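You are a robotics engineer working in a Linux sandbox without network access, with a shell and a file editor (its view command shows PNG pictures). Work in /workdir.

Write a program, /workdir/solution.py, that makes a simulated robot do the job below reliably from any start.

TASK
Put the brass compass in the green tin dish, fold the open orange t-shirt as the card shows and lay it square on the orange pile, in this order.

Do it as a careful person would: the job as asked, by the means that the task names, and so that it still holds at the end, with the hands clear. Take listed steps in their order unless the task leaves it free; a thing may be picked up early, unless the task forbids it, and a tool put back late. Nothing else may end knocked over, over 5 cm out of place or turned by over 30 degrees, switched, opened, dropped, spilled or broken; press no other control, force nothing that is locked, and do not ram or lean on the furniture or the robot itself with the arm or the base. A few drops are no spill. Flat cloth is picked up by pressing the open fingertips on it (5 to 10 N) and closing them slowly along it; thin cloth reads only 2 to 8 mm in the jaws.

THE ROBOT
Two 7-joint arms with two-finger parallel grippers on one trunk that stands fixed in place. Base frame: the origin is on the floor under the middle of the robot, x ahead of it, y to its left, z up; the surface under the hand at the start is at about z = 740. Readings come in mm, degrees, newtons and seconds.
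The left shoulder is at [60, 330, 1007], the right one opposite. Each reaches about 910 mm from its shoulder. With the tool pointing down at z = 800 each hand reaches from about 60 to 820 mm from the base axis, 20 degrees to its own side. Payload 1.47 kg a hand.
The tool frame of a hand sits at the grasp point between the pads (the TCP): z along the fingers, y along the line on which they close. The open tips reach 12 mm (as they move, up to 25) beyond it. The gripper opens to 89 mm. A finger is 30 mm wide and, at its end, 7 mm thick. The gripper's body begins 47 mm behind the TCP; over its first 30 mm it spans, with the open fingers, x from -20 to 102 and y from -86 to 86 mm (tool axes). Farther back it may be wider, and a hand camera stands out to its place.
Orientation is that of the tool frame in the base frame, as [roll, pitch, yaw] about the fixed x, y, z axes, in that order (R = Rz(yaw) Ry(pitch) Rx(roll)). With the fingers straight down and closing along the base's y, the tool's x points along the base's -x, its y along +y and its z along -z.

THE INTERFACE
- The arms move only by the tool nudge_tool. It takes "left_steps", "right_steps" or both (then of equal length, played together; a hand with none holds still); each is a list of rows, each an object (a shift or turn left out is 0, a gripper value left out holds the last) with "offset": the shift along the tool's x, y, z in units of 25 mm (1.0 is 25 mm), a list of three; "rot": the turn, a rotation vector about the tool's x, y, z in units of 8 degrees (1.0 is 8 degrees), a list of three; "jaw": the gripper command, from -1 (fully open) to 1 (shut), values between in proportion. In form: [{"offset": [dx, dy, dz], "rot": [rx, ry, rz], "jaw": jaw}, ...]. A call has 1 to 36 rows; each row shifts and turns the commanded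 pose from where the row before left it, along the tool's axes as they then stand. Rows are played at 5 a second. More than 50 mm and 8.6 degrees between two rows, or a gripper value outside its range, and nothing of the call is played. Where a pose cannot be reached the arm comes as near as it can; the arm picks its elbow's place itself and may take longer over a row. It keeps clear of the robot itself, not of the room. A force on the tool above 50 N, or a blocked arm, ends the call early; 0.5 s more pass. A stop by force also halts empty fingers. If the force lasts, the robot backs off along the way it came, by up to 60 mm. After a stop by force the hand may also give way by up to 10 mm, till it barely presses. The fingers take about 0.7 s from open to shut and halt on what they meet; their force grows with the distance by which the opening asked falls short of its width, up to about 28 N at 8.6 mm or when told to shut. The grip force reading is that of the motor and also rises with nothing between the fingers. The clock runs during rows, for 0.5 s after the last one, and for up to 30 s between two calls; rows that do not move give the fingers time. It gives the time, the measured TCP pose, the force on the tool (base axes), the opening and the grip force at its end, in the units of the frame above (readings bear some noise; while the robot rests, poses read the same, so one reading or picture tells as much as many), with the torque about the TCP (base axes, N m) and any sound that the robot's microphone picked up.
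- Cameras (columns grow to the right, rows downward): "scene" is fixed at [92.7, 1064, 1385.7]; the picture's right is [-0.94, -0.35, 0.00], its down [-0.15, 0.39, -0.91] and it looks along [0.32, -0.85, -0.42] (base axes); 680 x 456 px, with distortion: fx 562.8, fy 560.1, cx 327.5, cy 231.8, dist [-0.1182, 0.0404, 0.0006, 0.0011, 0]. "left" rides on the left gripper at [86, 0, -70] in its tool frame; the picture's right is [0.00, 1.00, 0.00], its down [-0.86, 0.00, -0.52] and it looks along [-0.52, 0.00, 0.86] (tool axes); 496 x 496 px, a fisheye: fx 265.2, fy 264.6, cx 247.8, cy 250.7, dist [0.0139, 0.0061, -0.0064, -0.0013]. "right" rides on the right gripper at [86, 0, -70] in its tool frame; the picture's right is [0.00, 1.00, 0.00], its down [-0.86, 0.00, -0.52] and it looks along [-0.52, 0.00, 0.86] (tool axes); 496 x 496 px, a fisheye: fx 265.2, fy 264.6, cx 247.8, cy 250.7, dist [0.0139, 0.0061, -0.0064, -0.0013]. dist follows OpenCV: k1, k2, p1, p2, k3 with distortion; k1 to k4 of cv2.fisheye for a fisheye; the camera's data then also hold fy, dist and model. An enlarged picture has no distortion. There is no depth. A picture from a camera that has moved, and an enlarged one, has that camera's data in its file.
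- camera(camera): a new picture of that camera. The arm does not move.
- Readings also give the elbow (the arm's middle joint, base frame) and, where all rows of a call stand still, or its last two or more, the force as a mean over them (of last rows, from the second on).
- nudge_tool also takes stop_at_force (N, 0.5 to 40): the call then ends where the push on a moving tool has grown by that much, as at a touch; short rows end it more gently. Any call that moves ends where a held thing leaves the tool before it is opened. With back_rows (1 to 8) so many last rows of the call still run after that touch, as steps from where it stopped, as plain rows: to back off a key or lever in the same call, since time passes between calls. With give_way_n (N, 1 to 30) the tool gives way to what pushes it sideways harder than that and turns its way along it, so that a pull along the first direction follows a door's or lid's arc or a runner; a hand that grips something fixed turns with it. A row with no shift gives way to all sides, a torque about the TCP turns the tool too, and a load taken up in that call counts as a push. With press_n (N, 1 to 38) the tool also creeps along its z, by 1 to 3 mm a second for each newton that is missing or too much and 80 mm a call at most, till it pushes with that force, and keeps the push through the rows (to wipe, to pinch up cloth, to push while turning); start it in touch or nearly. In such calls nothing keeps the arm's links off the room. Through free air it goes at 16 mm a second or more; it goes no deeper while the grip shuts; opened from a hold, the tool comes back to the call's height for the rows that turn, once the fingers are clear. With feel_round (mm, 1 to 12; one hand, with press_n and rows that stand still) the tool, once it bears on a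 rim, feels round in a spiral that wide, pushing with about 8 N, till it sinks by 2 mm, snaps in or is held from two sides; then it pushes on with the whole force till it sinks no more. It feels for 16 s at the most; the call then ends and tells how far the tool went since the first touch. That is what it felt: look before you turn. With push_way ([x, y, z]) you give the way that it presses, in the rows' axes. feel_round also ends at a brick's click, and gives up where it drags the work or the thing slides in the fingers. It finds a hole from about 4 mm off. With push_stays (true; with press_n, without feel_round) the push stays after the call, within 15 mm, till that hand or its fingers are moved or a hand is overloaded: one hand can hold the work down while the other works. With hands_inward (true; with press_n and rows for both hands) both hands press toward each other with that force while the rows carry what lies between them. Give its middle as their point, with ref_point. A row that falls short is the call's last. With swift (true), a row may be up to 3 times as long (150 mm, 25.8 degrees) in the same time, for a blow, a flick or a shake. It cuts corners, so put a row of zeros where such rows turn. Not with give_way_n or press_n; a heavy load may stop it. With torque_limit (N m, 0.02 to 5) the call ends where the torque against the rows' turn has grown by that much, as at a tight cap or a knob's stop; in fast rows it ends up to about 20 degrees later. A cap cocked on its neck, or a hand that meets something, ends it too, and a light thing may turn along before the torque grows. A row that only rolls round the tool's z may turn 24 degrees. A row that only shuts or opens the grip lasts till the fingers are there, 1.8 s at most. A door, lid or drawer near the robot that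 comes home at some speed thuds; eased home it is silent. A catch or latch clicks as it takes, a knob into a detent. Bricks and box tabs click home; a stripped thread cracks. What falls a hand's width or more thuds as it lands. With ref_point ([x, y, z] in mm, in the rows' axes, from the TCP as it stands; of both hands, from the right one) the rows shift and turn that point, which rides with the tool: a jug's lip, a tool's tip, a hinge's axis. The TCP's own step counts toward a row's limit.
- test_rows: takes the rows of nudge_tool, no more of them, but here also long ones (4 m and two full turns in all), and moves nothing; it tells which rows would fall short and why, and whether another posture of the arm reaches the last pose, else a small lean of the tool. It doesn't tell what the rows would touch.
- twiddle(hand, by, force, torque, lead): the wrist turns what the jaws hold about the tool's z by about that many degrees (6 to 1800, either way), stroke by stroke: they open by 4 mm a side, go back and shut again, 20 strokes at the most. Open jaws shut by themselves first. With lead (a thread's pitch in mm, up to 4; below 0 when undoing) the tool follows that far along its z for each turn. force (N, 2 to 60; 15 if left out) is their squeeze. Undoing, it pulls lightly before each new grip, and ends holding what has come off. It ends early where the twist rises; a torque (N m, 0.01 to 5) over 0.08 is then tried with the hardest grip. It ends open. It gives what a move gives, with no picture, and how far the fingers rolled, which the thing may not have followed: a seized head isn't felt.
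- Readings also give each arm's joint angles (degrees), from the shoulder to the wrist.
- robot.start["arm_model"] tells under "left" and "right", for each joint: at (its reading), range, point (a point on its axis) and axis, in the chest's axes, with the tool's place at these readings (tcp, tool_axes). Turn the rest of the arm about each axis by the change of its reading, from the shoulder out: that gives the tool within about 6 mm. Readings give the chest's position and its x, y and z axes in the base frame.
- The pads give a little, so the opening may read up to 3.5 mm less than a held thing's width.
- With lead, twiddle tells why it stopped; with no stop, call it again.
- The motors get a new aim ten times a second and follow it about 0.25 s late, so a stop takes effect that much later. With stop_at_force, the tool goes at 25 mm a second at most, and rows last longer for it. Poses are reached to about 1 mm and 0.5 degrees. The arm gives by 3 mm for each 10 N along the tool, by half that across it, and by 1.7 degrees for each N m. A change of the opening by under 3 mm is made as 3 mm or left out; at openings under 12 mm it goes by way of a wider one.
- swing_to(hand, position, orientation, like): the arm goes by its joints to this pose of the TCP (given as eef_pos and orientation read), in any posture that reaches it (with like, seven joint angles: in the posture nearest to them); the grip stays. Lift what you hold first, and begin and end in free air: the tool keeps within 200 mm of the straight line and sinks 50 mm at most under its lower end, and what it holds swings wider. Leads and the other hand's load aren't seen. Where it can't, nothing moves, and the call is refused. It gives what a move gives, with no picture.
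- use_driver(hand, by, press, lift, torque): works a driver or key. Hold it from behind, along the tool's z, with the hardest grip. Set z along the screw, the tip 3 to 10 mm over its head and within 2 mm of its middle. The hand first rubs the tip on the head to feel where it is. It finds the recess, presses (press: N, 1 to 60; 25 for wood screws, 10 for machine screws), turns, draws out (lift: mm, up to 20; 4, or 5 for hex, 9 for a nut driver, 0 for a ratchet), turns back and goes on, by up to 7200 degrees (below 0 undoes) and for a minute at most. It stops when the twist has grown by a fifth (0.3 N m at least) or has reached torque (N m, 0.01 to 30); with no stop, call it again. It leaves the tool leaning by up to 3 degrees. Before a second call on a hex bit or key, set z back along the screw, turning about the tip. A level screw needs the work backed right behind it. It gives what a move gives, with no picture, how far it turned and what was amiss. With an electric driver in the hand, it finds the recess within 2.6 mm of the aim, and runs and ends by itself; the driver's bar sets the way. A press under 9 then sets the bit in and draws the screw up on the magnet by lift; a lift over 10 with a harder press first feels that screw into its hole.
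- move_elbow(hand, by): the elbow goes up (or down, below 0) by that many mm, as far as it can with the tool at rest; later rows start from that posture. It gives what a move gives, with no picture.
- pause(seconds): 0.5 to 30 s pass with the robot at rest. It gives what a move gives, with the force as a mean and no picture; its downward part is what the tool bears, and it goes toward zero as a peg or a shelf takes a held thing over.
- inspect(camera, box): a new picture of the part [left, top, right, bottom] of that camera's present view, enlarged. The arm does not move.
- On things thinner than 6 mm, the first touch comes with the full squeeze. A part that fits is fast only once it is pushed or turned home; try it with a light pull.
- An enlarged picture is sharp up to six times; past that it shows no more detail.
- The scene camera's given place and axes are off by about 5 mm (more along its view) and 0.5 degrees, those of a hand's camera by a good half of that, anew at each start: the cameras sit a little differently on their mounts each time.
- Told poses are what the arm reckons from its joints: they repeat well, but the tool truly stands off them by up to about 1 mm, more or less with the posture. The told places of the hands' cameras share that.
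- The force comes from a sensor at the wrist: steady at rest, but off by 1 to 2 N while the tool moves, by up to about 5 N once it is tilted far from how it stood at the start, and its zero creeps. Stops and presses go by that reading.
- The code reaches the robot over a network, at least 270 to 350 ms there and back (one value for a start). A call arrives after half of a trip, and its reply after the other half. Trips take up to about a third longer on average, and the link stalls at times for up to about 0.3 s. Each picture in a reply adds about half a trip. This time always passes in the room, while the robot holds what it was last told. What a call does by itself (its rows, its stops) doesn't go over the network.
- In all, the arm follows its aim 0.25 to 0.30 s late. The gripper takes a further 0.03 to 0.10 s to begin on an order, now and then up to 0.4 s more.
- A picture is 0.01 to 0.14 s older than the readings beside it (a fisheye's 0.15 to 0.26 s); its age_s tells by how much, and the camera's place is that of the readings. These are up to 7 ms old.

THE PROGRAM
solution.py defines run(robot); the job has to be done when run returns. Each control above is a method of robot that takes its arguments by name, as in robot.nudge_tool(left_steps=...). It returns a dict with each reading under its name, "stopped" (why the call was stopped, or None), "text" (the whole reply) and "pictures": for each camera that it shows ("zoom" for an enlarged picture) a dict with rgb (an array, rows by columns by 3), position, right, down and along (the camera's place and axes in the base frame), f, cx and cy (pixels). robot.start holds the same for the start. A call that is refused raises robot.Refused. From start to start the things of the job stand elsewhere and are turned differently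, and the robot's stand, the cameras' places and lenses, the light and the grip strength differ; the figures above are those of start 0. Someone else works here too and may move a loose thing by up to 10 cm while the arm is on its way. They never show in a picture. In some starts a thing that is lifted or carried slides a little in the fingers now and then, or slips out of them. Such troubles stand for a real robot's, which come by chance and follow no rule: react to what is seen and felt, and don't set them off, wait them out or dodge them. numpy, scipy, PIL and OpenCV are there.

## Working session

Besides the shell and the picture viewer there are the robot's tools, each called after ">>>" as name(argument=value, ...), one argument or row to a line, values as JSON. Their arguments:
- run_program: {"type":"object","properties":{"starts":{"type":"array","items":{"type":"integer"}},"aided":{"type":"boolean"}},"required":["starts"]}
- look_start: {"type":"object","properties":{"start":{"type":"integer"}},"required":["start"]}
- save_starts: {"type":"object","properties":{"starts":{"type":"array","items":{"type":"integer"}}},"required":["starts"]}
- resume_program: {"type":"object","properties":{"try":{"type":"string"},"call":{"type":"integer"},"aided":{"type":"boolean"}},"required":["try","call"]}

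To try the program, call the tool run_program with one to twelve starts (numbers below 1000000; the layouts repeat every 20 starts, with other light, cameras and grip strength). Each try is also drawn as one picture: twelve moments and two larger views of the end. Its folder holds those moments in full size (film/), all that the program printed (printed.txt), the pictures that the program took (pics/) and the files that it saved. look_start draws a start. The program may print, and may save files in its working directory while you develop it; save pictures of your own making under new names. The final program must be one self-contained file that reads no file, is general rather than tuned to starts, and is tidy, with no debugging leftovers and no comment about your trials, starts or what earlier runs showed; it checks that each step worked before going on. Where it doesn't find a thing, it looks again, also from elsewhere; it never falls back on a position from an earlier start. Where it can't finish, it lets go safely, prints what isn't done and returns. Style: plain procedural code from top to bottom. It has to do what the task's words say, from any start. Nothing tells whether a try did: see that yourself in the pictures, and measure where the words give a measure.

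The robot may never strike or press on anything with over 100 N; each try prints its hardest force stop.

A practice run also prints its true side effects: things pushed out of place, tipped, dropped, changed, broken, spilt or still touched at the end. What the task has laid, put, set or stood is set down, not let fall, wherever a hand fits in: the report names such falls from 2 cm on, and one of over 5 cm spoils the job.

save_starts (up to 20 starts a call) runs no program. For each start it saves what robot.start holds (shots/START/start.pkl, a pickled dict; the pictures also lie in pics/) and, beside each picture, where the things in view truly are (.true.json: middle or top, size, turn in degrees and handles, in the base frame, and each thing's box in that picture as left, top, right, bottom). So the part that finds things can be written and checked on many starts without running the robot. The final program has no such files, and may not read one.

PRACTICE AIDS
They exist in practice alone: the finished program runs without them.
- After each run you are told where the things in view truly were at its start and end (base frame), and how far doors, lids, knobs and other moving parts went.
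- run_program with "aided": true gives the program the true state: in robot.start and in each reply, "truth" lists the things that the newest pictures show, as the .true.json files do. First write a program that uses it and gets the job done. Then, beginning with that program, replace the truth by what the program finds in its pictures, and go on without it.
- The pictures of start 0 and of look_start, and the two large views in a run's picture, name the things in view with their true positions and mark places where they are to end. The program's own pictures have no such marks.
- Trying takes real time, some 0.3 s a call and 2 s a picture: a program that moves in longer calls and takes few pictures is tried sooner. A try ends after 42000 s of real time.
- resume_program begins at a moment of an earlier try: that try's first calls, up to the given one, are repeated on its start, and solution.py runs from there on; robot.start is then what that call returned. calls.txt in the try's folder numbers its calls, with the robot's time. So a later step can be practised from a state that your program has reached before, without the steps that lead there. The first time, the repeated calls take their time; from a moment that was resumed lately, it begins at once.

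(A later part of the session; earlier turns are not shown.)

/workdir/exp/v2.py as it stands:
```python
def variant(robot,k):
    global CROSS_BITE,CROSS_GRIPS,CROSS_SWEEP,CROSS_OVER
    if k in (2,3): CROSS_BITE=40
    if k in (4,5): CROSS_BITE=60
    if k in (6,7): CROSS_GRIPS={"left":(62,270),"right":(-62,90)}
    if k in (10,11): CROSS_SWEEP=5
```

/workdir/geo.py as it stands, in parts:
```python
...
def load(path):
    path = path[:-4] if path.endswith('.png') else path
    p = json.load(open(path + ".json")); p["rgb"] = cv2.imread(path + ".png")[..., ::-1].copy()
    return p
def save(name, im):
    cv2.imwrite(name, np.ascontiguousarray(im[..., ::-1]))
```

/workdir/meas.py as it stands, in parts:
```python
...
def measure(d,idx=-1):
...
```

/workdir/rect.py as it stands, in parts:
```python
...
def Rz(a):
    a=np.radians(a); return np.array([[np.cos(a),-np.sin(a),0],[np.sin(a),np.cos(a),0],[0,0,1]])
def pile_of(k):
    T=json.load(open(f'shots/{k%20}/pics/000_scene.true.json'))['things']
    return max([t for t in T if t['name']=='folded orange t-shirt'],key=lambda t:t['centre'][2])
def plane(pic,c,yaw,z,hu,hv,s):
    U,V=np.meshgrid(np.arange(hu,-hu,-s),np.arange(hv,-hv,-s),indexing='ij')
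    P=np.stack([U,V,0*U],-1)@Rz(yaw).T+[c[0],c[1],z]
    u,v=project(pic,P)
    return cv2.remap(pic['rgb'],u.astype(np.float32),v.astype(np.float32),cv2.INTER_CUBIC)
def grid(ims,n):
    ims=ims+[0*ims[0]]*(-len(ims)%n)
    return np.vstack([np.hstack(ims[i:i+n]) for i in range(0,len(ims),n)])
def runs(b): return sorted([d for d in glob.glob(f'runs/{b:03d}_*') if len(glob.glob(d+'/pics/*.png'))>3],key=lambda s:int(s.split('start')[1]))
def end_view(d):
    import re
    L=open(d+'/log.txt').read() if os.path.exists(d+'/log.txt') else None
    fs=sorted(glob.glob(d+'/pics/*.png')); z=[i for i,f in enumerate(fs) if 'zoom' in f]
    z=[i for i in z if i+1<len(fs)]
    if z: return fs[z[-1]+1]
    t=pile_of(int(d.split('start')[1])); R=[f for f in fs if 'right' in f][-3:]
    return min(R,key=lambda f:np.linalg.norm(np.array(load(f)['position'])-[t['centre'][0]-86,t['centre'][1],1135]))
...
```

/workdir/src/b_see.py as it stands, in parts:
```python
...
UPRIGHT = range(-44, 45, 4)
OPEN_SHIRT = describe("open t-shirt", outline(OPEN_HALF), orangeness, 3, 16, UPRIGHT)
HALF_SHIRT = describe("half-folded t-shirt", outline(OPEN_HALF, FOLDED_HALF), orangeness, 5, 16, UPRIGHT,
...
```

View /workdir/start0/pics/000_scene.png

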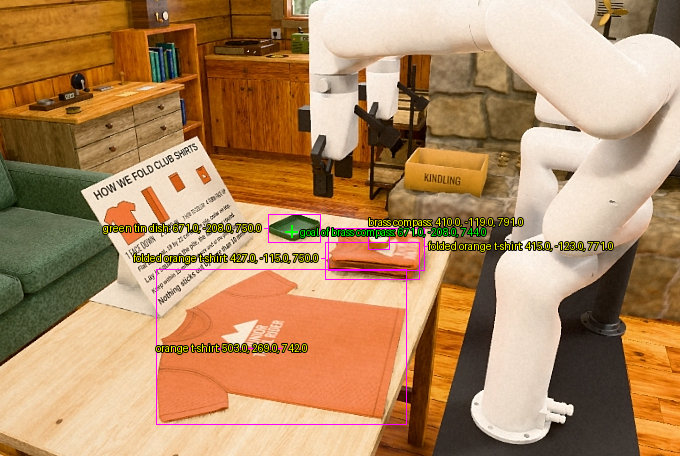

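```bash
cd /workdir && ls view | head -100; ls start0/pics; cat rect.py; ls runs | tail -30; ls runs/*1024*/pics | head -40
```

```text
a.jpg
a.png
b.jpg
b13.jpg
b18.jpg
h.jpg
m.jpg
ov.png
s.jpg
s11.jpg
s16.jpg
s19.jpg
s5.jpg
s8.jpg
s9.jpg
000_left.json
000_left.png
000_right.json
000_right.png
000_scene.json
000_scene.png
import sys,glob,os,json,cv2,numpy as np
from geo import *
def Rz(a):
    a=np.radians(a); return np.array([[np.cos(a),-np.sin(a),0],[np.sin(a),np.cos(a),0],[0,0,1]])
def pile_of(k):
    T=json.load(open(f'shots/{k%20}/pics/000_scene.true.json'))['things']
    return max([t for t in T if t['name']=='folded orange t-shirt'],key=lambda t:t['centre'][2])
def plane(pic,c,yaw,z,hu,hv,s):
    U,V=np.meshgrid(np.arange(hu,-hu,-s),np.arange(hv,-hv,-s),indexing='ij')
    P=np.stack([U,V,0*U],-1)@Rz(yaw).T+[c[0],c[1],z]
    u,v=project(pic,P)
    return cv2.remap(pic['rgb'],u.astype(np.float32),v.astype(np.float32),cv2.INTER_CUBIC)
def grid(ims,n):
    ims=ims+[0*ims[0]]*(-len(ims)%n)
    return np.vstack([np.hstack(ims[i:i+n]) for i in range(0,len(ims),n)])
def runs(b): return sorted([d for d in glob.glob(f'runs/{b:03d}_*') if len(glob.glob(d+'/pics/*.png'))>3],key=lambda s:int(s.split('start')[1]))
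def end_view(d):
    import re
    L=open(d+'/log.txt').read() if os.path.exists(d+'/log.txt') else None
    fs=sorted(glob.glob(d+'/pics/*.png')); z=[i for i,f in enumerate(fs) if 'zoom' in f]
    z=[i for i in z if i+1<len(fs)]
    if z: return fs[z[-1]+1]
    t=pile_of(int(d.split('start')[1])); R=[f for f in fs if 'right' in f][-3:]
    return min(R,key=lambda f:np.linalg.norm(np.array(load(f)['position'])-[t['centre'][0]-86,t['centre'][1],1135]))
if __name__=="__main__":
    ims=[]
    for d in runs(int(sys.argv[1])):
        k=int(d.split('start')[1]); t=pile_of(k); fs=sorted(glob.glob(d+"/pics/*_right.png"))
        for i in sys.argv[2].split(','):
            s=.8; im=plane(load(end_view(d)),t['centre'],t['yaw']+90,795,160,130,s)
            cv2.rectangle(im,(int((130-94.5)/s),int((160-114.5)/s)),(int((130+94.5)/s),int((160+114.5)/s)),(0,0,255),1)
            cv2.putText(im,str(k),(5,20),0,.7,(0,0,255),2); ims.append(im)
    save('view/a.jpg',grid(ims,6))
019_start126
019_start127
019_start128
019_start129
019_start130
019_start131
020_start1012
020_start1013
020_start1014
020_start1015
020_start1016
020_start1017
020_start1018
020_start1019
020_start1020
020_start1021
020_start1022
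020_start1023
021_start1024
021_start1025
021_start1026
021_start1027
021_start1028
021_start1029
021_start1030
021_start1031
021_start1032
021_start1033
021_start1034
021_start1035
000_left.json
000_left.png
000_right.json
000_right.png
000_scene.json
000_scene.png
002_right.json
002_right.png
005_left.json
005_left.png
007_right.json
007_right.png
010_right.json
010_right.png
017_left.json
017_left.png
025_right.json
025_right.png
033_left.json
033_left.png
035_left.json
035_left.png
036_right.json
036_right.png
050_left.json
050_left.png
053_left.json
053_left.png
054_right.json
054_right.png
066_left.json
066_left.png
070_right.json
070_right.png
074_left.json
074_left.png
075_right.json
075_right.png
084_right.json
084_right.png
```

```bash
cd /workdir && python fin.py 21; grep -rl -i "card" --include=*.json shots/0 | head -3; cat src/dev.py
```

```text
start | median edge L R far near | max L R far near | size W L (median) W L (max) | pile L R far near
1024   91   95  104  112 |  108  100  118  114 |  186  216  208  232 |   88   92   96  114 | out 17
1025   88   90   98  116 |   96   99  108  116 |  178  214  194  225 |   92   90   95  114 | out 10
1026   84   92  108  110 |   96   98  121  112 |  176  218  194  232 |   85   94   98  112 | out 13
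1027   86   88  101  116 |   96   92  116  122 |  174  218  188  238 |   94   88   94  115 | out 14
1028   82   96   98  118 |   92  100  112  119 |  178  216  192  230 |   88   91   94  117 | out 13
1029   81   96  100  116 |   86   97  114  118 |  177  216  183  232 |   88   91   92  118 | out 14
1030   88   88   92  124 |   96   92  106  130 |  176  216  188  236 |   91   88   96  114 | out 15
1031   89   86  103  112 |  100   90  114  114 |  176  216  190  227 |   92   87   96  111 | out 12
1032   88   92  107  111 |  100   94  122  112 |  181  218  195  234 |   86   94   99  113 | out 15
1033   92   96  100  114 |  102  108  115  116 |  188  214  210  230 |   86   93   94  116 | out 14
1034   80   96   99  115 |   93  103  110  118 |  176  214  196  228 |   90   92   94  116 | out 12
1035   98   82   99  116 |  107   86  113  118 |  179  216  192  230 |   92   87  102  109 | out 14
mean   87   92  101  115 |   98   97  114  117 |  179  216  194  231 |   89   91   96  114 |


# ---- DEV ONLY
import time
def log(*a):
    with open("log.txt","a") as f: print(*a,file=f)
class Spy:
    def __init__(s,r): s.r=r; s.start=r.start; s.Refused=r.Refused; s.t0=time.time(); s.n=0; s.truth={}
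    def __getattr__(s,name):
        def f(**k):
            import sys
            s.n+=1
            try: r=getattr(s.r,name)(**k)
            except s.Refused as e: log(s.n,"REFUSED",name,e,"real=%.0f"%(time.time()-s.t0)); raise
            who=[x.name for x in __import__("traceback").extract_stack()[-5:-1] if x.name!="play"][-3:]
            for t in r.get("truth",[]): s.truth[t["name"]]=t
            if "left_eef_pos" in r and name not in("camera","inspect"):
                log(s.n,"/".join(who),"t=%.1f"%r["clock"],"real=%.0f"%(time.time()-s.t0),*["| %s %s %s F%s gap %.1f g %.0f"%(h[0],np.round(r[h+"_eef_pos"]).astype(int),np.round(r[h+"_orientation"]).astype(int),np.round(r[h+"_wrist_force"]).astype(int),r[h+"_finger_gap"],r[h+"_gripper_force"]) for h in SIDES],
                    *[l[:110] for l in r["text"].split("\n") if not l.startswith(("clock","left_","right_","chest","left joints","right joints"))])
            else: log(s.n,"/".join(who),name,k)
            return r
        return f
_locate=locate
def locate(picture,thing,*a):
    p=_locate(picture,thing,*a); log("   locate",thing["name"],None if p is None else np.round(p,1)); return p
_fit=fit
def fit(pictures,thing,place,z):
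    r=_fit(pictures,thing,place,z)
    if len(pictures)>1: log("   fit",len(pictures),np.round(r[0]-place,1),np.round(r[1:],2))
    return r
def snap(robot,c,half=170):
    p=robot.start["pictures"]["scene"]
    P=np.array([[c[0]+x,c[1]+y,z] for x in (-half,half) for y in (-130,130) for z in (740,880)])-p["position"]
    x,y,z=(P@np.array(p[k]) for k in("right","down","along")); u=p["cx"]+p["f"]*x/z; v=p["cy"]+p["f"]*y/z
    return robot.inspect(camera="scene",box=[int(max(0,u.min())),int(max(0,v.min())),int(min(679,u.max())),int(min(455,v.max()))])
_check=check_stack
def check_stack(robot,pile,top):
    snap(robot,pile); t=robot.truth.get("orange t-shirt")
    if t: log("   final top",t["top_z"],"pile_top %.1f"%top,"pile",np.round(pile,1),"centre",np.round(own(pile,t["centre"])),"corners",np.round(own(pile,t["own_corners"])).tolist(),"neck",np.round(own(pile,t["neck"])))
    log("   PILE",*np.round(pile,1),round(top,1))
    _check(robot,pile,top)
_run=run
def layout(robot):
    T=[t for t in robot.start.get("truth",[]) if t["name"]=="green tin dish"]
    D=[(671,-208),(596,-239),(649,-274),(684,-304),(597,-225),(669,-198),(597,-192),(628,-244),(650,-165),(598,-186),(595,-183),(631,-222),(604,-73),(644,-216),(600,-254),(571,-125),(609,-144),(570,-193),(647,-200),(594,-264)]
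    return int(np.argmin(np.linalg.norm(np.array(D)-T[0]["centre"][:2],axis=1))) if T else -1
def variant(robot,k): pass
def run(robot):
    robot=Spy(robot); variant(robot,layout(robot)); _run(robot)
_ready=get_ready
def get_ready(robot):
    _ready(robot); log("   CAMERA",camera_errors)
```

```bash
cd /workdir && python - <<'E'
import cv2,glob,json
im=cv2.imread('start0/pics/000_scene.png')[130:325,70:240]
cv2.imwrite('view/card.png',cv2.resize(cv2.imread('shots/0/pics/000_scene.png')[130:325,70:240],None,fx=5,fy=5,interpolation=cv2.INTER_LANCZOS4))
print([f for f in glob.glob('runs/00[0-3]*/pics/*zoom*.png')][:20])
E
```

```text
['runs/002_start0/pics/004_zoom.png', 'runs/002_start0/pics/001_zoom.png', 'runs/002_start0/pics/003_zoom.png', 'runs/002_start0/pics/002_zoom.png']
```

View /workdir/view/a.jpg

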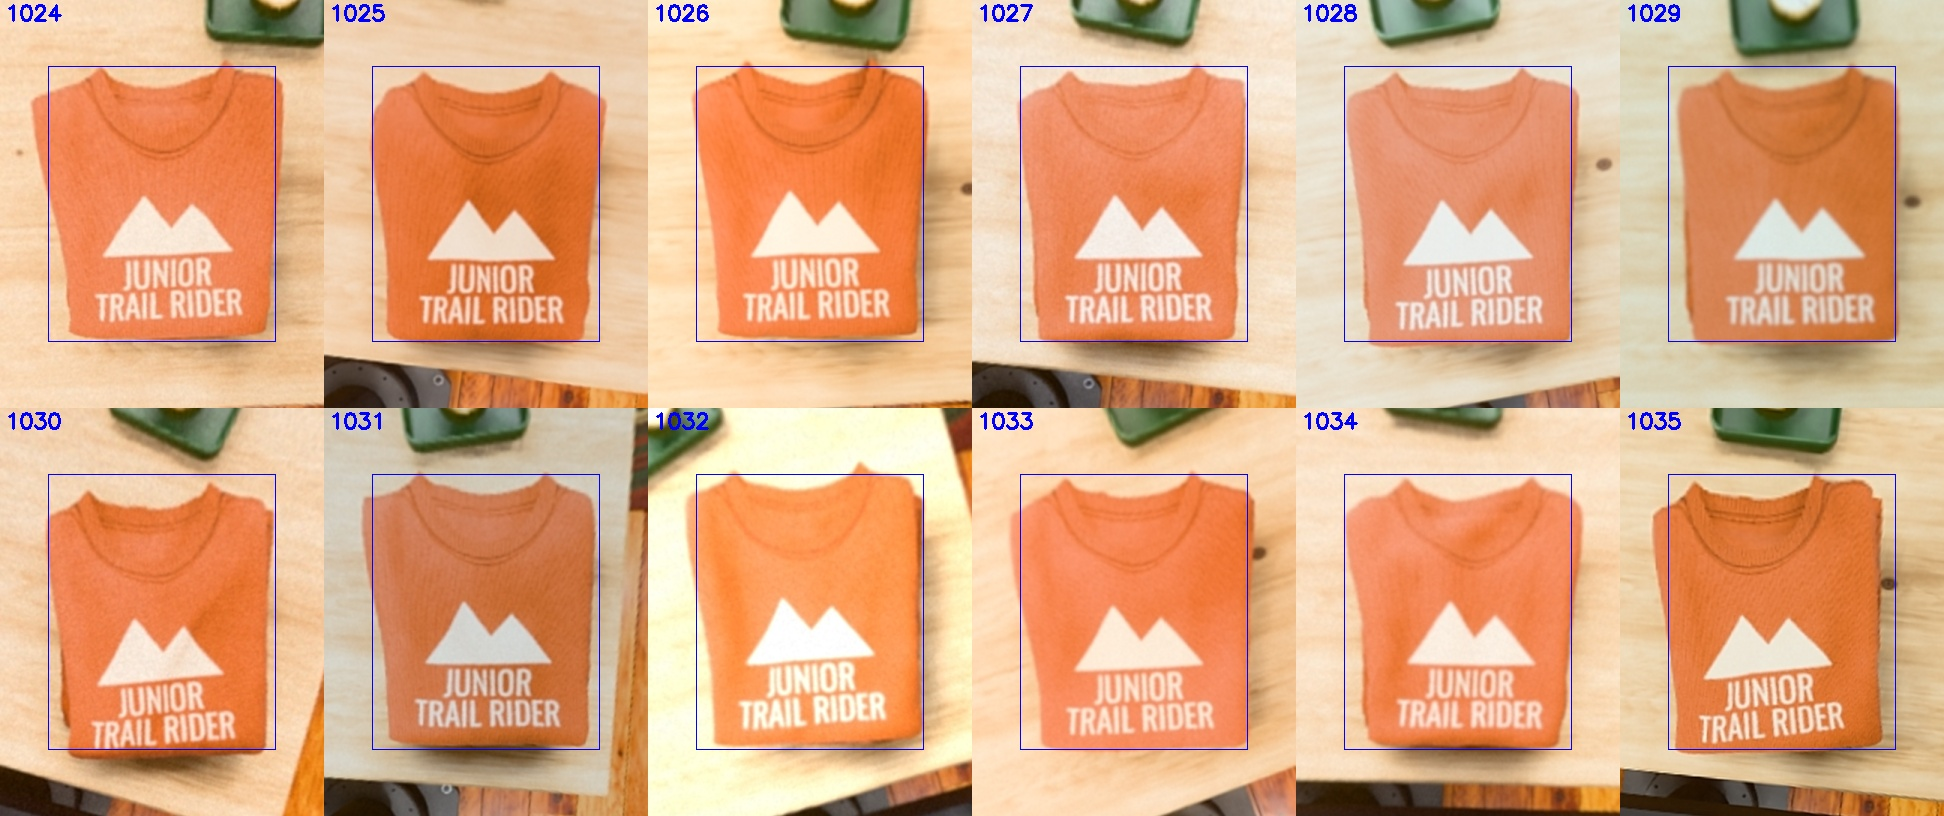

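View /workdir/runs/002_start0/pics/001_zoom.png

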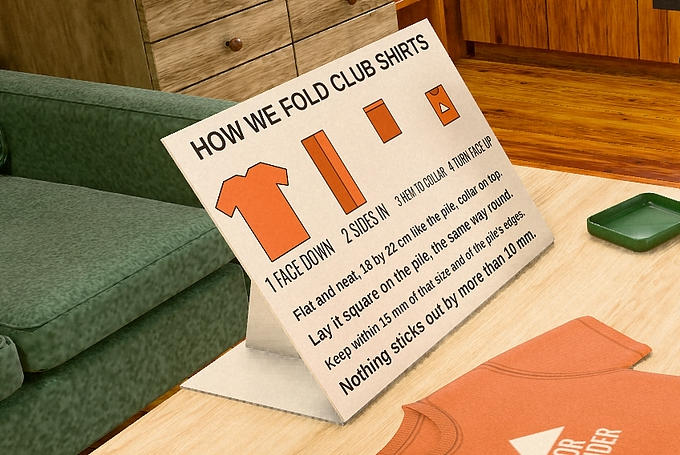

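```bash
cd /workdir && cat t17.py meas.py fl.py; ls exp; cat exp/v7.py
```

```text
import numpy as np,sys
from rect import *
def show(D):
    R=[]
    for k,(c,a,b,n) in D.items():
        t=pile_of(k); P=(np.array([c,a,b,n],float)-t['centre'][:2])@Rz(t['yaw']+90)[:2,:2]
        R.append([*P[0],P[1,0],P[2,0],P[1,1],P[2,1],*P[3],(P[1,1]+P[2,1])/2-P[3,1]]); print(k,' '.join('%4.0f'%x for x in R[-1]))
    print('mean',' '.join('%4.0f'%x for x in np.mean(R,0))); print('sd  ',' '.join('%4.0f'%x for x in np.std(R,0)))
print('      cu   cv  hLu  hRu  hLv  hRv   nu   nv  hem-neck')
if __name__=="__main__": show({1012:((361,-177),(470,-164),(462,-236),(465,-208)),1013:((424,-121),(543,-105),(521,-174),(522,-159)),1014:((340,-270),(446,-232),(446,-292),(447,-268)),
1015:((353,-148),(468,-89),(469,-171),(455,-137)),1016:((388,-227),(491,-162),(503,-240),(494,-227)),1017:((337,-154),(443,-98),(446,-169),(439,-151)),
1018:((428,-195),(538,-167),(538,-238),(530,-219)),1019:((367,-160),(473,-101),(492,-164),(465,-141)),1020:((409,-125),(508,-66),(519,-148),(515,-111)),
1021:((351,-212),(462,-133),(475,-239),(451,-201)),1022:((421,-268),(503,-186),(539,-247),(522,-240)),1023:((445,-244),(559,-203),(568,-283),(541,-241))})
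# meas.py BATCH [idx]: outline of the finished shirt in the true top-pile frame, from the last right picture
import sys,re
from rect import *
def measure(d,idx=-1):
    k=int(d.split('start')[1]); t=pile_of(k); f=end_view(d)
    s=.5; im=plane(load(f),t['centre'],t['yaw']+90,797,170,150,s).astype(float)
    o=(im[...,1]/(im[...,0]+1)); core=np.median(o[280:400,140:170]); bg=np.median(np.r_[o[200:500,:20].ravel(),o[200:500,-20:].ravel()])
    m=((o<(core+min(bg,.9))/2)&(im[...,0]>70)).astype(np.uint8); m=cv2.morphologyEx(m,cv2.MORPH_OPEN,np.ones((5,5)))
    m[600:]=0
    n,lab,st,_=cv2.connectedComponentsWithStats(m); big=(lab==1+st[1:,4].argmax()).astype(np.uint8)
    c=max(cv2.findContours(big,cv2.RETR_EXTERNAL,cv2.CHAIN_APPROX_NONE)[0],key=cv2.contourArea); F=np.zeros_like(big); cv2.drawContours(F,[c],0,1,-1)
    def row(u): j=np.nonzero(F[int((170-u)/s)])[0]; return (150-j.min()*s,150-j.max()*s) if len(j) else (np.nan,np.nan)
    def col(v): i=np.nonzero(F[:,int((150-v)/s)])[0]; return 170-i.min()*s,170-i.max()*s
    W=cv2.erode(F,np.ones((13,13)))&(1-big); i,j=np.nonzero(W); P=np.c_[170-i*s,150-j*s]
    # angle of the print from its row profile
    best=max(np.arange(-10,10,.25),key=lambda a:(np.histogram(P@[np.cos(np.radians(a)),np.sin(np.radians(a))],np.arange(-130,100,1.0))[0].astype(float)**2).sum())
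    A,B,C=row(80),row(0),row(-80); L=open(d+'/log.txt').read() if os.path.exists(d+'/log.txt') else ''
    g=re.findall(r'final top (\S+)',L); var=re.findall(r'VARIANT (.*)',L)
    return [k,*A,*B,*C,A[0]-A[1],C[0]-C[1],col(70)[0],col(-70)[0],col(0)[0],col(45)[1],col(-45)[1],*P.mean(0),best,float(g[0]) if g else 0],var
if __name__=="__main__":
    print('start  L80  R80   L0   R0 L-80 R-80 Wcol Wfol farL farR farM nrL  nrR  pr_u pr_v  ang  top')
    R=[]
    for d in runs(int(sys.argv[1])):
        try: r,var=measure(d,int(sys.argv[2]) if len(sys.argv)>2 else -1)
        except Exception as e: print(d,'fail',e); continue
        R.append(r); print(' '.join('%4.0f'%x if i!=16 else '%4.1f'%x for i,x in enumerate(r)),*var)
    print('mean',' '.join('%4.0f'%x if i!=15 else '%4.1f'%x for i,x in enumerate(np.mean(R,0)[1:]))); print('sd  ',' '.join('%4.1f'%x for x in np.std(R,0)[1:]))
import sys,re,warnings; warnings.simplefilter('ignore')
from rect import *
def blob(im,core_box):
    im=im.astype(float); o=im[...,1]/(im[...,0]+1); core=np.median(o[core_box]); bg=np.median(np.r_[o[200:500,:12].ravel(),o[200:500,-12:].ravel()])
    m=((o<(core+min(max(bg,core+.2),.9))/2)&(im[...,0]>70)).astype(np.uint8); m=cv2.morphologyEx(m,cv2.MORPH_OPEN,np.ones((7,7)))
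    n,lab,st,_=cv2.connectedComponentsWithStats(m); return (lab==np.bincount(lab[core_box].ravel()).argmax())
def one(d):
    k=int(d.split('start')[1]); t=pile_of(k); L=open(d+'/log.txt').read()
    if 'PILE' not in L: return
    s=.5; F=blob(plane(load(end_view(d)),t['centre'],t['yaw']+90,797,170,135,s),np.s_[280:400,130:160])
    def row(u): j=np.nonzero(F[int((170-u)/s)])[0]; return (135-j.min()*s,135-j.max()*s) if len(j) else (0,0)
    R=np.array([row(u) for u in range(-80,100,4)]); 
    p=np.array(re.findall(r'locate t-shirt with its sides in \[(.*?)\]',L)[-1].split(),float)
    ov=[f for f in sorted(glob.glob(d+'/pics/*_left.png')) if load(f)['position'][2]>1140 and abs(load(f)['position'][1]-210)<15 and not os.path.basename(f).startswith('000')]
    G=blob(plane(load(ov[-1]),np.r_[p[:2],0]+Rz(p[2])@[220,0,0],p[2],747,230,110,s),np.s_[600:700,150:250])
    W=[G[int((450-u)/s)].nonzero()[0] for u in (30,215,400)]; W=[(w.max()-w.min())*s for w in W]
    c=re.findall(r'shirt t-shirt with its sides in top \S+ corners (.*?) neck',L); c=np.array(eval(c[-1]))[:,1] if c else [np.nan]*4
    var=re.findall(r'VARIANT (.*)',L)
    return [k,R[:,0].max(),R[:,1].min(),R[:,0].max()-R[:,1].min(),R[0,0]-R[0,1],R[:,0].max()-R[0,0],R[0,1]-R[:,1].min(),*W,*c],var[0] if var else ''
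print('   k    L    R Wmax Wfol  flL  flR | strip hem mid col | hemL hemR slv1 slv2')
for b in sys.argv[1:]:
    A=[r for r in map(one,runs(int(b))) if r]
    for r,v in sorted(A,key=lambda a:a[1]): print(' '.join('%4.0f'%x for x in r),v)
    print('b%s med'%b,' '.join('%4.0f'%x for x in np.nanmedian([r for r,_ in A],0)[1:]))
d1.py
e1.py
e2.py
e3.py
e4.py
f.py
lib.py
r1.py
v1.py
v2.py
v3.py
v4.py
v5.py
v6.py
v7.py
def tlog(robot,tag,F):
    t=robot.truth.get("orange t-shirt")
    if t: P=np.array(t["own_corners"]+[t["neck"]]+[tip("left"),tip("right")]); log("  ",tag,np.round(np.c_[own(F,P),P[:,2]]).astype(int).tolist())
def setV(V):
    global FOLD_V
    FOLD_V=V; H=[(-1, 0), (-1, V + 3), (422, V + 2), (426, 68), (437, 54), (424, 30), (421, 0)]
    HALF_SHIRT["outline"]=outline(OPEN_HALF,H); STRIP["outline"]=outline(H)
OPT={}
def fold_onto_pile(robot, strip, overview, pile, pile_top):
    global ROWS_PER_CALL
    take_stance(robot, "left", "across")
    grips = {hand: (u, v, spin, 0) for hand, (u, v, spin) in CROSS_GRIPS.items()}
    tlog(robot,"BEFORE",strip)
    strip = pinch_line(robot, STRIP, strip, overview, grips, CROSS_BITE)
    if strip is None:
        return None
    taut = {hand: own(strip, tip(hand))[1] + 2 * SIDES[hand] for hand in grips}
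    def carry(points, step, opening=0):
        paths = {hand: [] for hand in grips}
        for place, u, z in points:
            tips = [(hand, at(place, u, v-(3 if place is pile else 0), pile_top + z)) for hand, v in taut.items()]
            lean = lean_to_reach(tips, place[2])
            for hand, point in tips:
                paths[hand].append((point, tool(place[2], CROSS_GRIPS[hand][2], lean), opening))
        if not move(robot, paths, step=step):
            raise Unfinished("the hands were held up with the t-shirt")
    hang = FOLD_U - CROSS_BITE / 2 + 7
    start, end, low = 169, -86, 18
    if OPT["fast"]:
        ROWS_PER_CALL=22
        carry([(strip,FOLD_U,hang-15),(pile,start,hang+10),(pile,start,hang),(pile,start-90,hang-45)],40); tlog(robot,"HALF",pile)
        ROWS_PER_CALL=13
        carry([(pile,end + 20, low + 16), (pile,end, low)], 18)
    else:
        carry([(strip,FOLD_U, hang + 15)], 20); tlog(robot,"LIFT",strip)
        carry([(pile,start, hang + 15), (pile,start, hang)], 22); tlog(robot,"HANG",pile)
        carry([(pile,start - 90, hang - 45), (pile,end + 20, low + 16), (pile,end, low)], 18)
    tlog(robot,"LAID",pile); snap(robot,pile)
    sw=OPT["sweep"]
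    carry([(pile,end, low)] * 3 + [(pile,end - sw, low + 4)], 10, opening=24)
    carry([(pile,end - sw, low + 55), (pile,0, 180)], 40, opening=24)
    return pile
def variant(robot,k):
    V,fast,sw=[(77,0,35),(77,1,8),(81,0,8),(81,1,35),(77,0,8),(77,1,35),(81,0,35),(81,1,8)][k%8]
    log("VARIANT","fast" if fast else "slow","V",V,"sweep",sw); setV(V); OPT.update(fast=fast,sweep=sw)
    CROSS_GRIPS.update(left=(FOLD_U-2,V-15,270),right=(FOLD_U+2,15-V,90))
```

```bash
cd /workdir && for f in exp/v2.py exp/v3.py exp/v6.py; do echo "== $f"; grep -n -A14 "def variant" $f; done; python meas.py 21
```

```text
== exp/v2.py
1:def variant(robot,k):
2-    global CROSS_BITE,CROSS_GRIPS,CROSS_SWEEP,CROSS_OVER
3-    if k in (2,3): CROSS_BITE=40
4-    if k in (4,5): CROSS_BITE=60
5-    if k in (6,7): CROSS_GRIPS={"left":(62,270),"right":(-62,90)}
6-    if k in (10,11): CROSS_SWEEP=5
== exp/v3.py
1:def variant(robot,k):
2-    global CROSS_GRIPS,CROSS_PULL,tool,fold_onto_pile,check_stack
3-    import sys
4-    m=k%4; vh=(52,60,68,68)[m]; roll=(0,4,5,0)[m]
5-    log("VARIANT vh",vh,"roll",roll,"iron"*(m==3))
6-    CROSS_GRIPS={"left":(vh,270),"right":(-vh,90)}
7-    if roll: CROSS_PULL=0.5
8-    old=tool
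9-    def t(yaw,spin=0,lean=0):
10-        if sys._getframe(1).f_code.co_name=="through" and spin in (270,90):
11-            return turn("z",yaw)@turn("y",-lean)@turn("x",-roll if spin==270 else roll)@old(0,spin)
12-        return old(yaw,spin,lean)
13-    tool=t
14-    if m==3:
15-        f=fold_onto_pile
== exp/v6.py
16:def variant(robot,k):
17-    m=k%4; V=(84,84,87,87)[m]; e=(14,8,14,8)[m]; log("VARIANT V",V,"in",e); setV(V); hang_hook(robot)
18-    CROSS_GRIPS.update(left=(FOLD_U-2,V-e,270),right=(FOLD_U+2,e-V,90))
start  L80  R80   L0   R0 L-80 R-80 Wcol Wfol farL farR farM nrL  nrR  pr_u pr_v  ang  top
1024  107 -100   91  -94   78  -90  206  168  101  110   98 -110 -110  -48   -6  2.8    0
1025   91 -100   90  -90   83  -86  190  170   98  100   92 -117 -118  -55   -5  0.0    0
1026   96  -98   85  -92   77  -90  194  166  106  110  100 -112 -111  -49   -4  2.0    0
1027   97  -94   88  -89   85  -86  190  172   98  105   98 -118 -119  -54   -4  1.0    0
1028   92 -100   82  -96   78  -94  191  172   98  104   96 -118 -116  -56   -9  3.0    0
1029   84  -94   80  -94   78  -94  178  172   98  106   96 -112 -112  -51  -14  0.5    0
1030   94  -94   90  -89   86  -88  188  173   94   95   86 -126 -122  -65    1  5.2    0
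1031  104  -91   94  -90   84  -86  194  170  103  102   96 -118 -118  -56   -2  0.2    0
1032  100  -92   88  -91   79  -92  192  172  110  113  102 -109 -110  -48    0  4.2    0
1033  101 -100   92  -96   78  -94  200  172  100  106   96 -114 -112  -55   -4  2.8    0
1034   93 -104   83  -97   82  -91  197  172   95  104   92 -116 -119  -53  -11 -0.8    0
1035  107  -83   99  -82   88  -82  190  170  106  106   96 -118 -116  -59   10  6.5    0
mean   97  -96   89  -92   81  -89  193  171  100  105   96 -116 -115  -54   -4  2.3    0
sd    6.6  5.3  5.1  4.0  3.6  3.8  6.6  2.0  4.7  4.6  3.9  4.6  4.1  4.6  5.9  2.1  0.0
```

```bash
cd /workdir && cat strips.py; cat exp/v3.py | head -60
```

```text
import sys,re
from rect import *
b=int(sys.argv[1]); ims=[]
for d in runs(b):
    L=open(d+'/log.txt').read(); k=d.split('start')[1]
    what=sys.argv[2] if len(sys.argv)>2 else 'S'
    m=re.findall(r'locate t-shirt with its sides in \[(.*?)\]' if what=='S' else r'locate half-folded t-shirt \[(.*?)\]',L)
    if not m: continue
    p=np.array(m[-1].split(),float)
    ov=[f for f in sorted(glob.glob(d+'/pics/*_left.png')) if load(f)['position'][2]>1140 and abs(load(f)['position'][1]-210)<15 and not os.path.basename(f).startswith('000')]
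    f=ov[-1] if what=='S' else ov[-2]
    c=np.r_[p[:2],0]+Rz(p[2])@[220,0 if what=='S' else 60,0]; s=.8
    hv=130 if what=='S' else 200
    im=plane(load(f),c,p[2],747,250,hv,s); o=0 if what=='S' else 60
    for v,col in ((85,(0,0,255)),(0,(0,200,0)),(-85,(0,0,255))): cv2.line(im,(int((hv+o-v)/s),0),(int((hv+o-v)/s),999),col,1)
    for u in (0,222,433): cv2.line(im,(0,int((470-u)/s)),(999,int((470-u)/s)),(0,0,255),1)
    cv2.putText(im,k+' %.1f'%p[2],(5,20),0,.7,(0,0,255),2); ims.append(im)
save('view/a.jpg',grid(ims,6 if what=='S' else 4))
def variant(robot,k):
    global CROSS_GRIPS,CROSS_PULL,tool,fold_onto_pile,check_stack
    import sys
    m=k%4; vh=(52,60,68,68)[m]; roll=(0,4,5,0)[m]
    log("VARIANT vh",vh,"roll",roll,"iron"*(m==3))
    CROSS_GRIPS={"left":(vh,270),"right":(-vh,90)}
    if roll: CROSS_PULL=0.5
    old=tool
    def t(yaw,spin=0,lean=0):
        if sys._getframe(1).f_code.co_name=="through" and spin in (270,90):
            return turn("z",yaw)@turn("y",-lean)@turn("x",-roll if spin==270 else roll)@old(0,spin)
        return old(yaw,spin,lean)
    tool=t
    if m==3:
        f=fold_onto_pile
        def g(robot,strip,*a):
            take_stance(robot,"left","across")
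            for u in (390,30):
                def P(z):
                    pts={h:at(strip,u,76*SIDES[h],z) for h in SIDES}; l=lean_to_reach(pts.items(),strip[2])
                    return {h:[(pts[h],old(strip[2],CROSS_GRIPS[h][1],l),16)] for h in SIDES}
                _move(robot,P(800)); _move(robot,P(748)); grip(robot,SIDES,[16]*4,press_n=15); _move(robot,P(800))
            return f(robot,strip,*a)
        fold_onto_pile=g
    if k<4:
        c=check_stack
        def cs(robot,pile,top):
            try: c(robot,pile,top)
            except Unfinished as e: print(e)
            for u,v in ((40,0),):
                _move(robot,{"right":[(at(pile,u,v,top+60),old(pile[2]),50),(at(pile,u,v,top+30),old(pile[2]),50)]}); grip(robot,["right"],[50]*4,press_n=8); rise(robot,["right"],top+100,50)
            snap(robot,pile); log("PATTED",robot.truth["orange t-shirt"]["top_z"])
        check_stack=cs
```

```bash
cd /workdir && cat > t18.py <<'E'
import sys,warnings; warnings.simplefilter('ignore')
from rect import *
from meas import measure
g={}; exec(open('src/a_head.py').read()+open('src/b_see.py').read(),g)
print('start | pile est (u v yaw) in top truth | low shirt (u v yaw) | print v ang | L80+R80  L-80+R-80')
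for b in sys.argv[1:]:
  for d in runs(int(b)):
    k=int(d.split('start')[1]); t=pile_of(k); fs=sorted(glob.glob(d+'/pics/*_right.png'))
    T=json.load(open(f'shots/{k%20}/pics/000_scene.true.json'))['things']
    lo=min([x for x in T if x['name']=='folded orange t-shirt'],key=lambda t:t['centre'][2])
    e=g['camera_error'](load(fs[1]),g['PILE'],(450,-180),260)
    F=np.r_[t['centre'][:2],t['yaw']+90]
    i=[j for j,f in enumerate(fs) if f==end_view(d)][0]
    out=[]
    for j in (1,i-3,i-1):
        p=g['locate'](g['moved_ahead'](load(fs[j]),e),g['PILE'],F,60)
        out+= [np.nan]*3 if p is None else [*g['own'](F,p),p[2]-F[2]]
    r,_=measure(d)
    print(k,'|',*['%5.1f'%x+(' |' if n%3==2 else '') for n,x in enumerate(out)],*['%5.1f'%x for x in (*g['own'](F,lo['centre']),lo['yaw']-t['yaw'])],'|',*['%5.1f'%x for x in (r[15],r[16],(r[1]+r[2])/2,(r[5]+r[6])/2)],'| yaw %.0f'%F[2],np.round(F[:2]))
E
python t18.py 21 20
```

```text
start | pile est (u v yaw) in top truth | low shirt (u v yaw) | print v ang | L80+R80  L-80+R-80
1024 |  -2.1  -2.2   0.5 |   5.3  -3.1   0.4 |   7.4  -1.2   1.0 |   9.9   2.3  -2.0 |  -5.6   2.8   3.8  -5.8 | yaw -2 [ 383. -121.]
1025 |  -1.9   1.3  -0.4 |   1.9  -1.0  -0.2 |  10.4   0.5  -0.9 |  13.0   7.5  -3.0 |  -5.0   0.0  -4.2  -1.8 | yaw 7 [ 399. -263.]
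1026 |  -0.4  -4.7   0.7 |   7.1  -1.0   0.6 |   9.3  -0.6   1.4 |  10.0   0.5  -2.0 |  -4.5   2.0  -0.5  -6.2 | yaw -3 [ 384. -150.]
1027 |  -2.7   2.4   0.2 |   0.0  -1.4   0.3 |   8.9  -1.5  -0.8 |  12.8   6.7  -2.0 |  -4.0   1.0   1.8  -0.8 | yaw 6 [ 403. -262.]
1028 |  -4.1  -1.4   0.7 |   3.4  -4.4   0.6 |   4.3  -4.2   1.2 |   9.2  -0.4  -2.0 |  -8.7   3.0  -4.0  -8.0 | yaw -10 [ 424. -157.]
1029 |  -5.9  -1.6   0.5 |   2.5  -6.3   0.5 |   3.6  -4.0   1.1 |  10.0   2.2  -2.0 | -14.0   0.5  -5.2  -8.0 | yaw -1 [ 385. -177.]
1030 |  -1.5   1.2   0.1 |  -0.1  -2.9   0.2 |   6.6  -3.4   0.2 |  12.6   7.8  -3.0 |   0.8   5.2   0.2  -1.0 | yaw 16 [ 371. -227.]
1031 |   0.4   2.5  -0.2 |   0.6   0.9  -0.2 |   8.7   0.2   0.3 |  12.4   5.1  -3.0 |  -1.6   0.2   6.2  -1.2 | yaw 4 [ 410. -261.]
1032 |   0.8  -3.5   0.4 |   6.7  -0.4   0.4 |   6.2   1.2   1.5 |   9.3   3.7  -2.0 |   0.4   4.2   3.8  -6.8 | yaw -16 [ 366. -174.]
1033 |  -3.2  -3.5   0.2 |   4.7  -2.3   0.3 |   2.3  -1.1   0.9 |   7.4   5.9  -3.0 |  -4.3   2.8   0.8  -8.2 | yaw -20 [ 425. -122.]
1034 |  -4.0  -0.7  -0.6 |   3.9  -4.8  -0.6 |  14.6  -3.0  -1.5 |  10.1   2.8  -3.0 | -11.1  -0.8  -5.5  -4.8 | yaw 1 [ 349. -275.]
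1035 |   3.6   2.5   0.5 |  -1.1   3.6   0.4 |   1.9   4.6   0.1 |  12.8   6.7  -2.0 |  10.0   6.5  12.0   3.2 | yaw 6 [ 356. -148.]
1012 |  -3.5  -3.1   0.3 |   4.0  -5.6   0.3 |   4.0  -2.8   0.9 |   9.3   3.7  -2.0 | -12.5   1.0  -4.0 -10.0 | yaw -16 [ 366. -174.]
1013 |  -1.7  -0.1   0.0 |   2.7  -1.9   0.0 |   1.1   0.4   0.8 |   7.4   5.9  -3.0 |  -7.0  -0.8   0.2  -4.0 | yaw -20 [ 425. -122.]
1014 |   5.7   4.1  -0.6 |   0.6   5.3  -0.4 |  10.0   5.0  -1.0 |  10.1   2.8  -3.0 |   5.5  -0.2   9.0   5.8 | yaw 1 [ 349. -275.]
1015 |   1.6  -2.7   0.5 |   4.8  -0.0   0.4 |   8.7   0.6  -0.4 |  12.8   6.7  -2.0 |  -0.0  -2.0  -3.0  -2.8 | yaw 6 [ 356. -148.]
1016 |   0.7   0.2   0.0 |   1.8   1.4   0.3 |   6.1   0.6   0.4 |  11.3   5.4  -3.0 |  -7.8  -1.5   5.2  -5.0 | yaw 3 [ 393. -226.]
1017 |   1.0   1.0   0.6 |  -0.4  -0.3   0.4 |   7.9  -0.3  -0.3 |  11.3   5.4  -2.0 |  -0.9  -1.2   4.2  -2.8 | yaw 3 [ 343. -154.]
1018 |   3.0  -1.4  -0.3 |   3.0   3.6  -0.1 |   2.7   8.4   1.5 |  10.2  -0.9  -3.0 |  -5.2  -4.8   2.2  -1.5 | yaw -6 [ 431. -200.]
1019 |   3.7   2.7   0.5 |  -0.6   3.0   0.5 |   0.6   3.8   0.9 |  12.9   9.9  -2.0 |   3.6   2.0  11.2   2.5 | yaw 10 [ 383. -159.]
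1020 |   0.3   2.2  -0.2 |   0.8  -0.8  -0.3 |   1.3   1.5   0.4 |  12.9   6.5  -3.0 |  -3.3  -1.2   2.8   0.5 | yaw 7 [ 415. -123.]
1021 |   4.4   1.3   0.3 |   2.1   2.6   0.6 |   8.2   2.5   0.2 |  13.4   9.2  -2.0 |  -3.5  -1.5   3.5   1.2 | yaw 8 [ 359. -213.]
1022 |   4.1   4.9   0.2 |  -0.6   6.6   0.5 |   9.4   3.0   0.1 |  10.4   4.4  -3.0 |  -5.1  -3.8   7.2   4.5 | yaw 22 [ 431. -269.]
1023 |  -1.0  -1.2  -0.5 |   3.4  -0.3  -0.1 |   nan   nan   nan |  10.1   3.6  -3.0 |  -3.6   1.0  -5.5  -2.8 | yaw 2 [ 450. -244.]
```

```bash
cd /workdir && cat > t19.py <<'E'
import sys,warnings; warnings.simplefilter('ignore')
from rect import *
from meas import measure
g={}; exec(open('src/a_head.py').read()+open('src/b_see.py').read(),g)
print('start | strip yaw | L,R at hem mid collar | print v, ang | final ang, Wcol, Wfol, L80 R80')
ims=[]
for b in sys.argv[1:]:
  for d in runs(int(b)):
    k=int(d.split('start')[1]); fl=sorted(glob.glob(d+'/pics/*_left.png'))
    e=g['camera_error'](load(fl[1]),g['OPEN_SHIRT'],(280,200),200)
    ov=[f for f in fl if load(f)['position'][2]>1140 and abs(load(f)['position'][1]-210)<15 and not os.path.basename(f).startswith('000')]
    P=g['moved_ahead'](load(ov[-1]),e); p=g['locate'](P,g['STRIP'],(280,200),200)
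    s=.5; im=plane(P,np.r_[p[:2],0]+Rz(p[2])@[220,0,0],p[2],748,240,110,s).astype(float)
    o=im[...,1]/(im[...,0]+1); box=np.s_[620:720,150:250]; core=np.median(o[box]); bg=np.median(np.r_[o[200:800,:12].ravel(),o[200:800,-12:].ravel()])
    m=((o<(core+min(max(bg,core+.2),.9))/2)&(im[...,0]>70)).astype(np.uint8); m=cv2.morphologyEx(m,cv2.MORPH_OPEN,np.ones((3,3)))
    n,lab,st,_=cv2.connectedComponentsWithStats(m); big=(lab==np.bincount(lab[box].ravel()).argmax()).astype(np.uint8)
    c=max(cv2.findContours(big,cv2.RETR_EXTERNAL,cv2.CHAIN_APPROX_NONE)[0],key=cv2.contourArea); F=np.zeros_like(big); cv2.drawContours(F,[c],0,1,-1)
    def row(u): j=np.nonzero(F[int((460-u)/s)])[0]; return (110-j.min()*s,110-j.max()*s)
    W=cv2.erode(F,np.ones((13,13)))&(1-big); i,j=np.nonzero(W); Q=np.c_[460-i*s,110-j*s]; Q=Q[(Q[:,0]>200)&(Q[:,0]<360)]
    best=max(np.arange(-10,10,.25),key=lambda a:(np.histogram((Q-[280,0])@[np.cos(np.radians(a)),np.sin(np.radians(a))],np.arange(-130,100,1.0))[0].astype(float)**2).sum())
    r,_=measure(d)
    print(k,'| %5.1f |'%p[2],*['%4.0f'%x for u in (30,219,400) for x in row(u)],'| %5.1f %5.1f %5.1f |'%(Q[:,0].mean(),Q[:,1].mean(),best),*['%5.1f'%x for x in (r[16],r[7],r[8],r[1],r[2])])
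    im=cv2.resize(im.astype(np.uint8),None,fx=.6,fy=.6,interpolation=cv2.INTER_AREA); cv2.putText(im,str(k),(5,20),0,.7,(0,0,255),2)
    for v in (82,0,-82): cv2.line(im,(int((110-v)*1.2),0),(int((110-v)*1.2),999),(0,0,255),1)
    ims.append(im)
save('view/a.jpg',grid(ims[:12],6))
E
python t19.py 21
```

```text
start | strip yaw | L,R at hem mid collar | print v, ang | final ang, Wcol, Wfol, L80 R80
1024 |   6.6 |   80  -79   80  -82   82  -80 | 279.8  -2.3  -0.8 |   2.8 206.5 167.5 107.0 -99.5
1025 |   9.6 |   88  -82   82  -83   82  -80 | 281.8  -7.6  -1.2 |   0.0 190.5 169.5  91.0 -99.5
1026 |   9.4 |   84  -80   79  -82   86  -80 | 280.6  -2.1  -0.2 |   2.0 194.0 166.5  96.5 -97.5
1027 |   8.1 |   82  -82   80  -82   82  -82 | 278.8  -6.0   0.0 |   1.0 190.5 171.5  97.0 -93.5
1028 |  10.9 |   84  -80   82  -82   86  -79 | 277.5  -3.5  -0.2 |   3.0 191.0 172.0  91.5 -99.5
1029 |  10.8 |   85  -82   81  -82   84  -81 | 277.7  -8.2  -1.8 |   0.5 178.5 172.0  84.0 -94.5
1030 |   5.2 |   83  -80   80  -82   88  -81 | 280.4  -0.9  -1.0 |   5.2 187.5 173.0  94.0 -93.5
1031 |   8.3 |   81  -80   82  -82   83  -81 | 279.5  -4.5   1.0 |   0.2 194.5 170.5 103.5 -91.0
1032 |   6.6 |   86  -82   82  -85   84  -82 | 278.3  -1.3  -0.5 |   4.2 192.5 171.5 100.0 -92.5
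1033 |   8.0 |   86  -84   84  -84   84  -82 | 278.4  -2.0  -0.5 |   2.8 200.5 172.5 101.0 -99.5
1034 |   8.6 |   82  -81   80  -81   84  -82 | 277.3  -6.4  -0.8 |  -0.8 197.0 172.5  93.0 -104.0
1035 |   3.7 |   84  -80   80  -83   90  -81 | 278.2   1.2   0.2 |   6.5 190.0 169.5 107.0 -83.0
```

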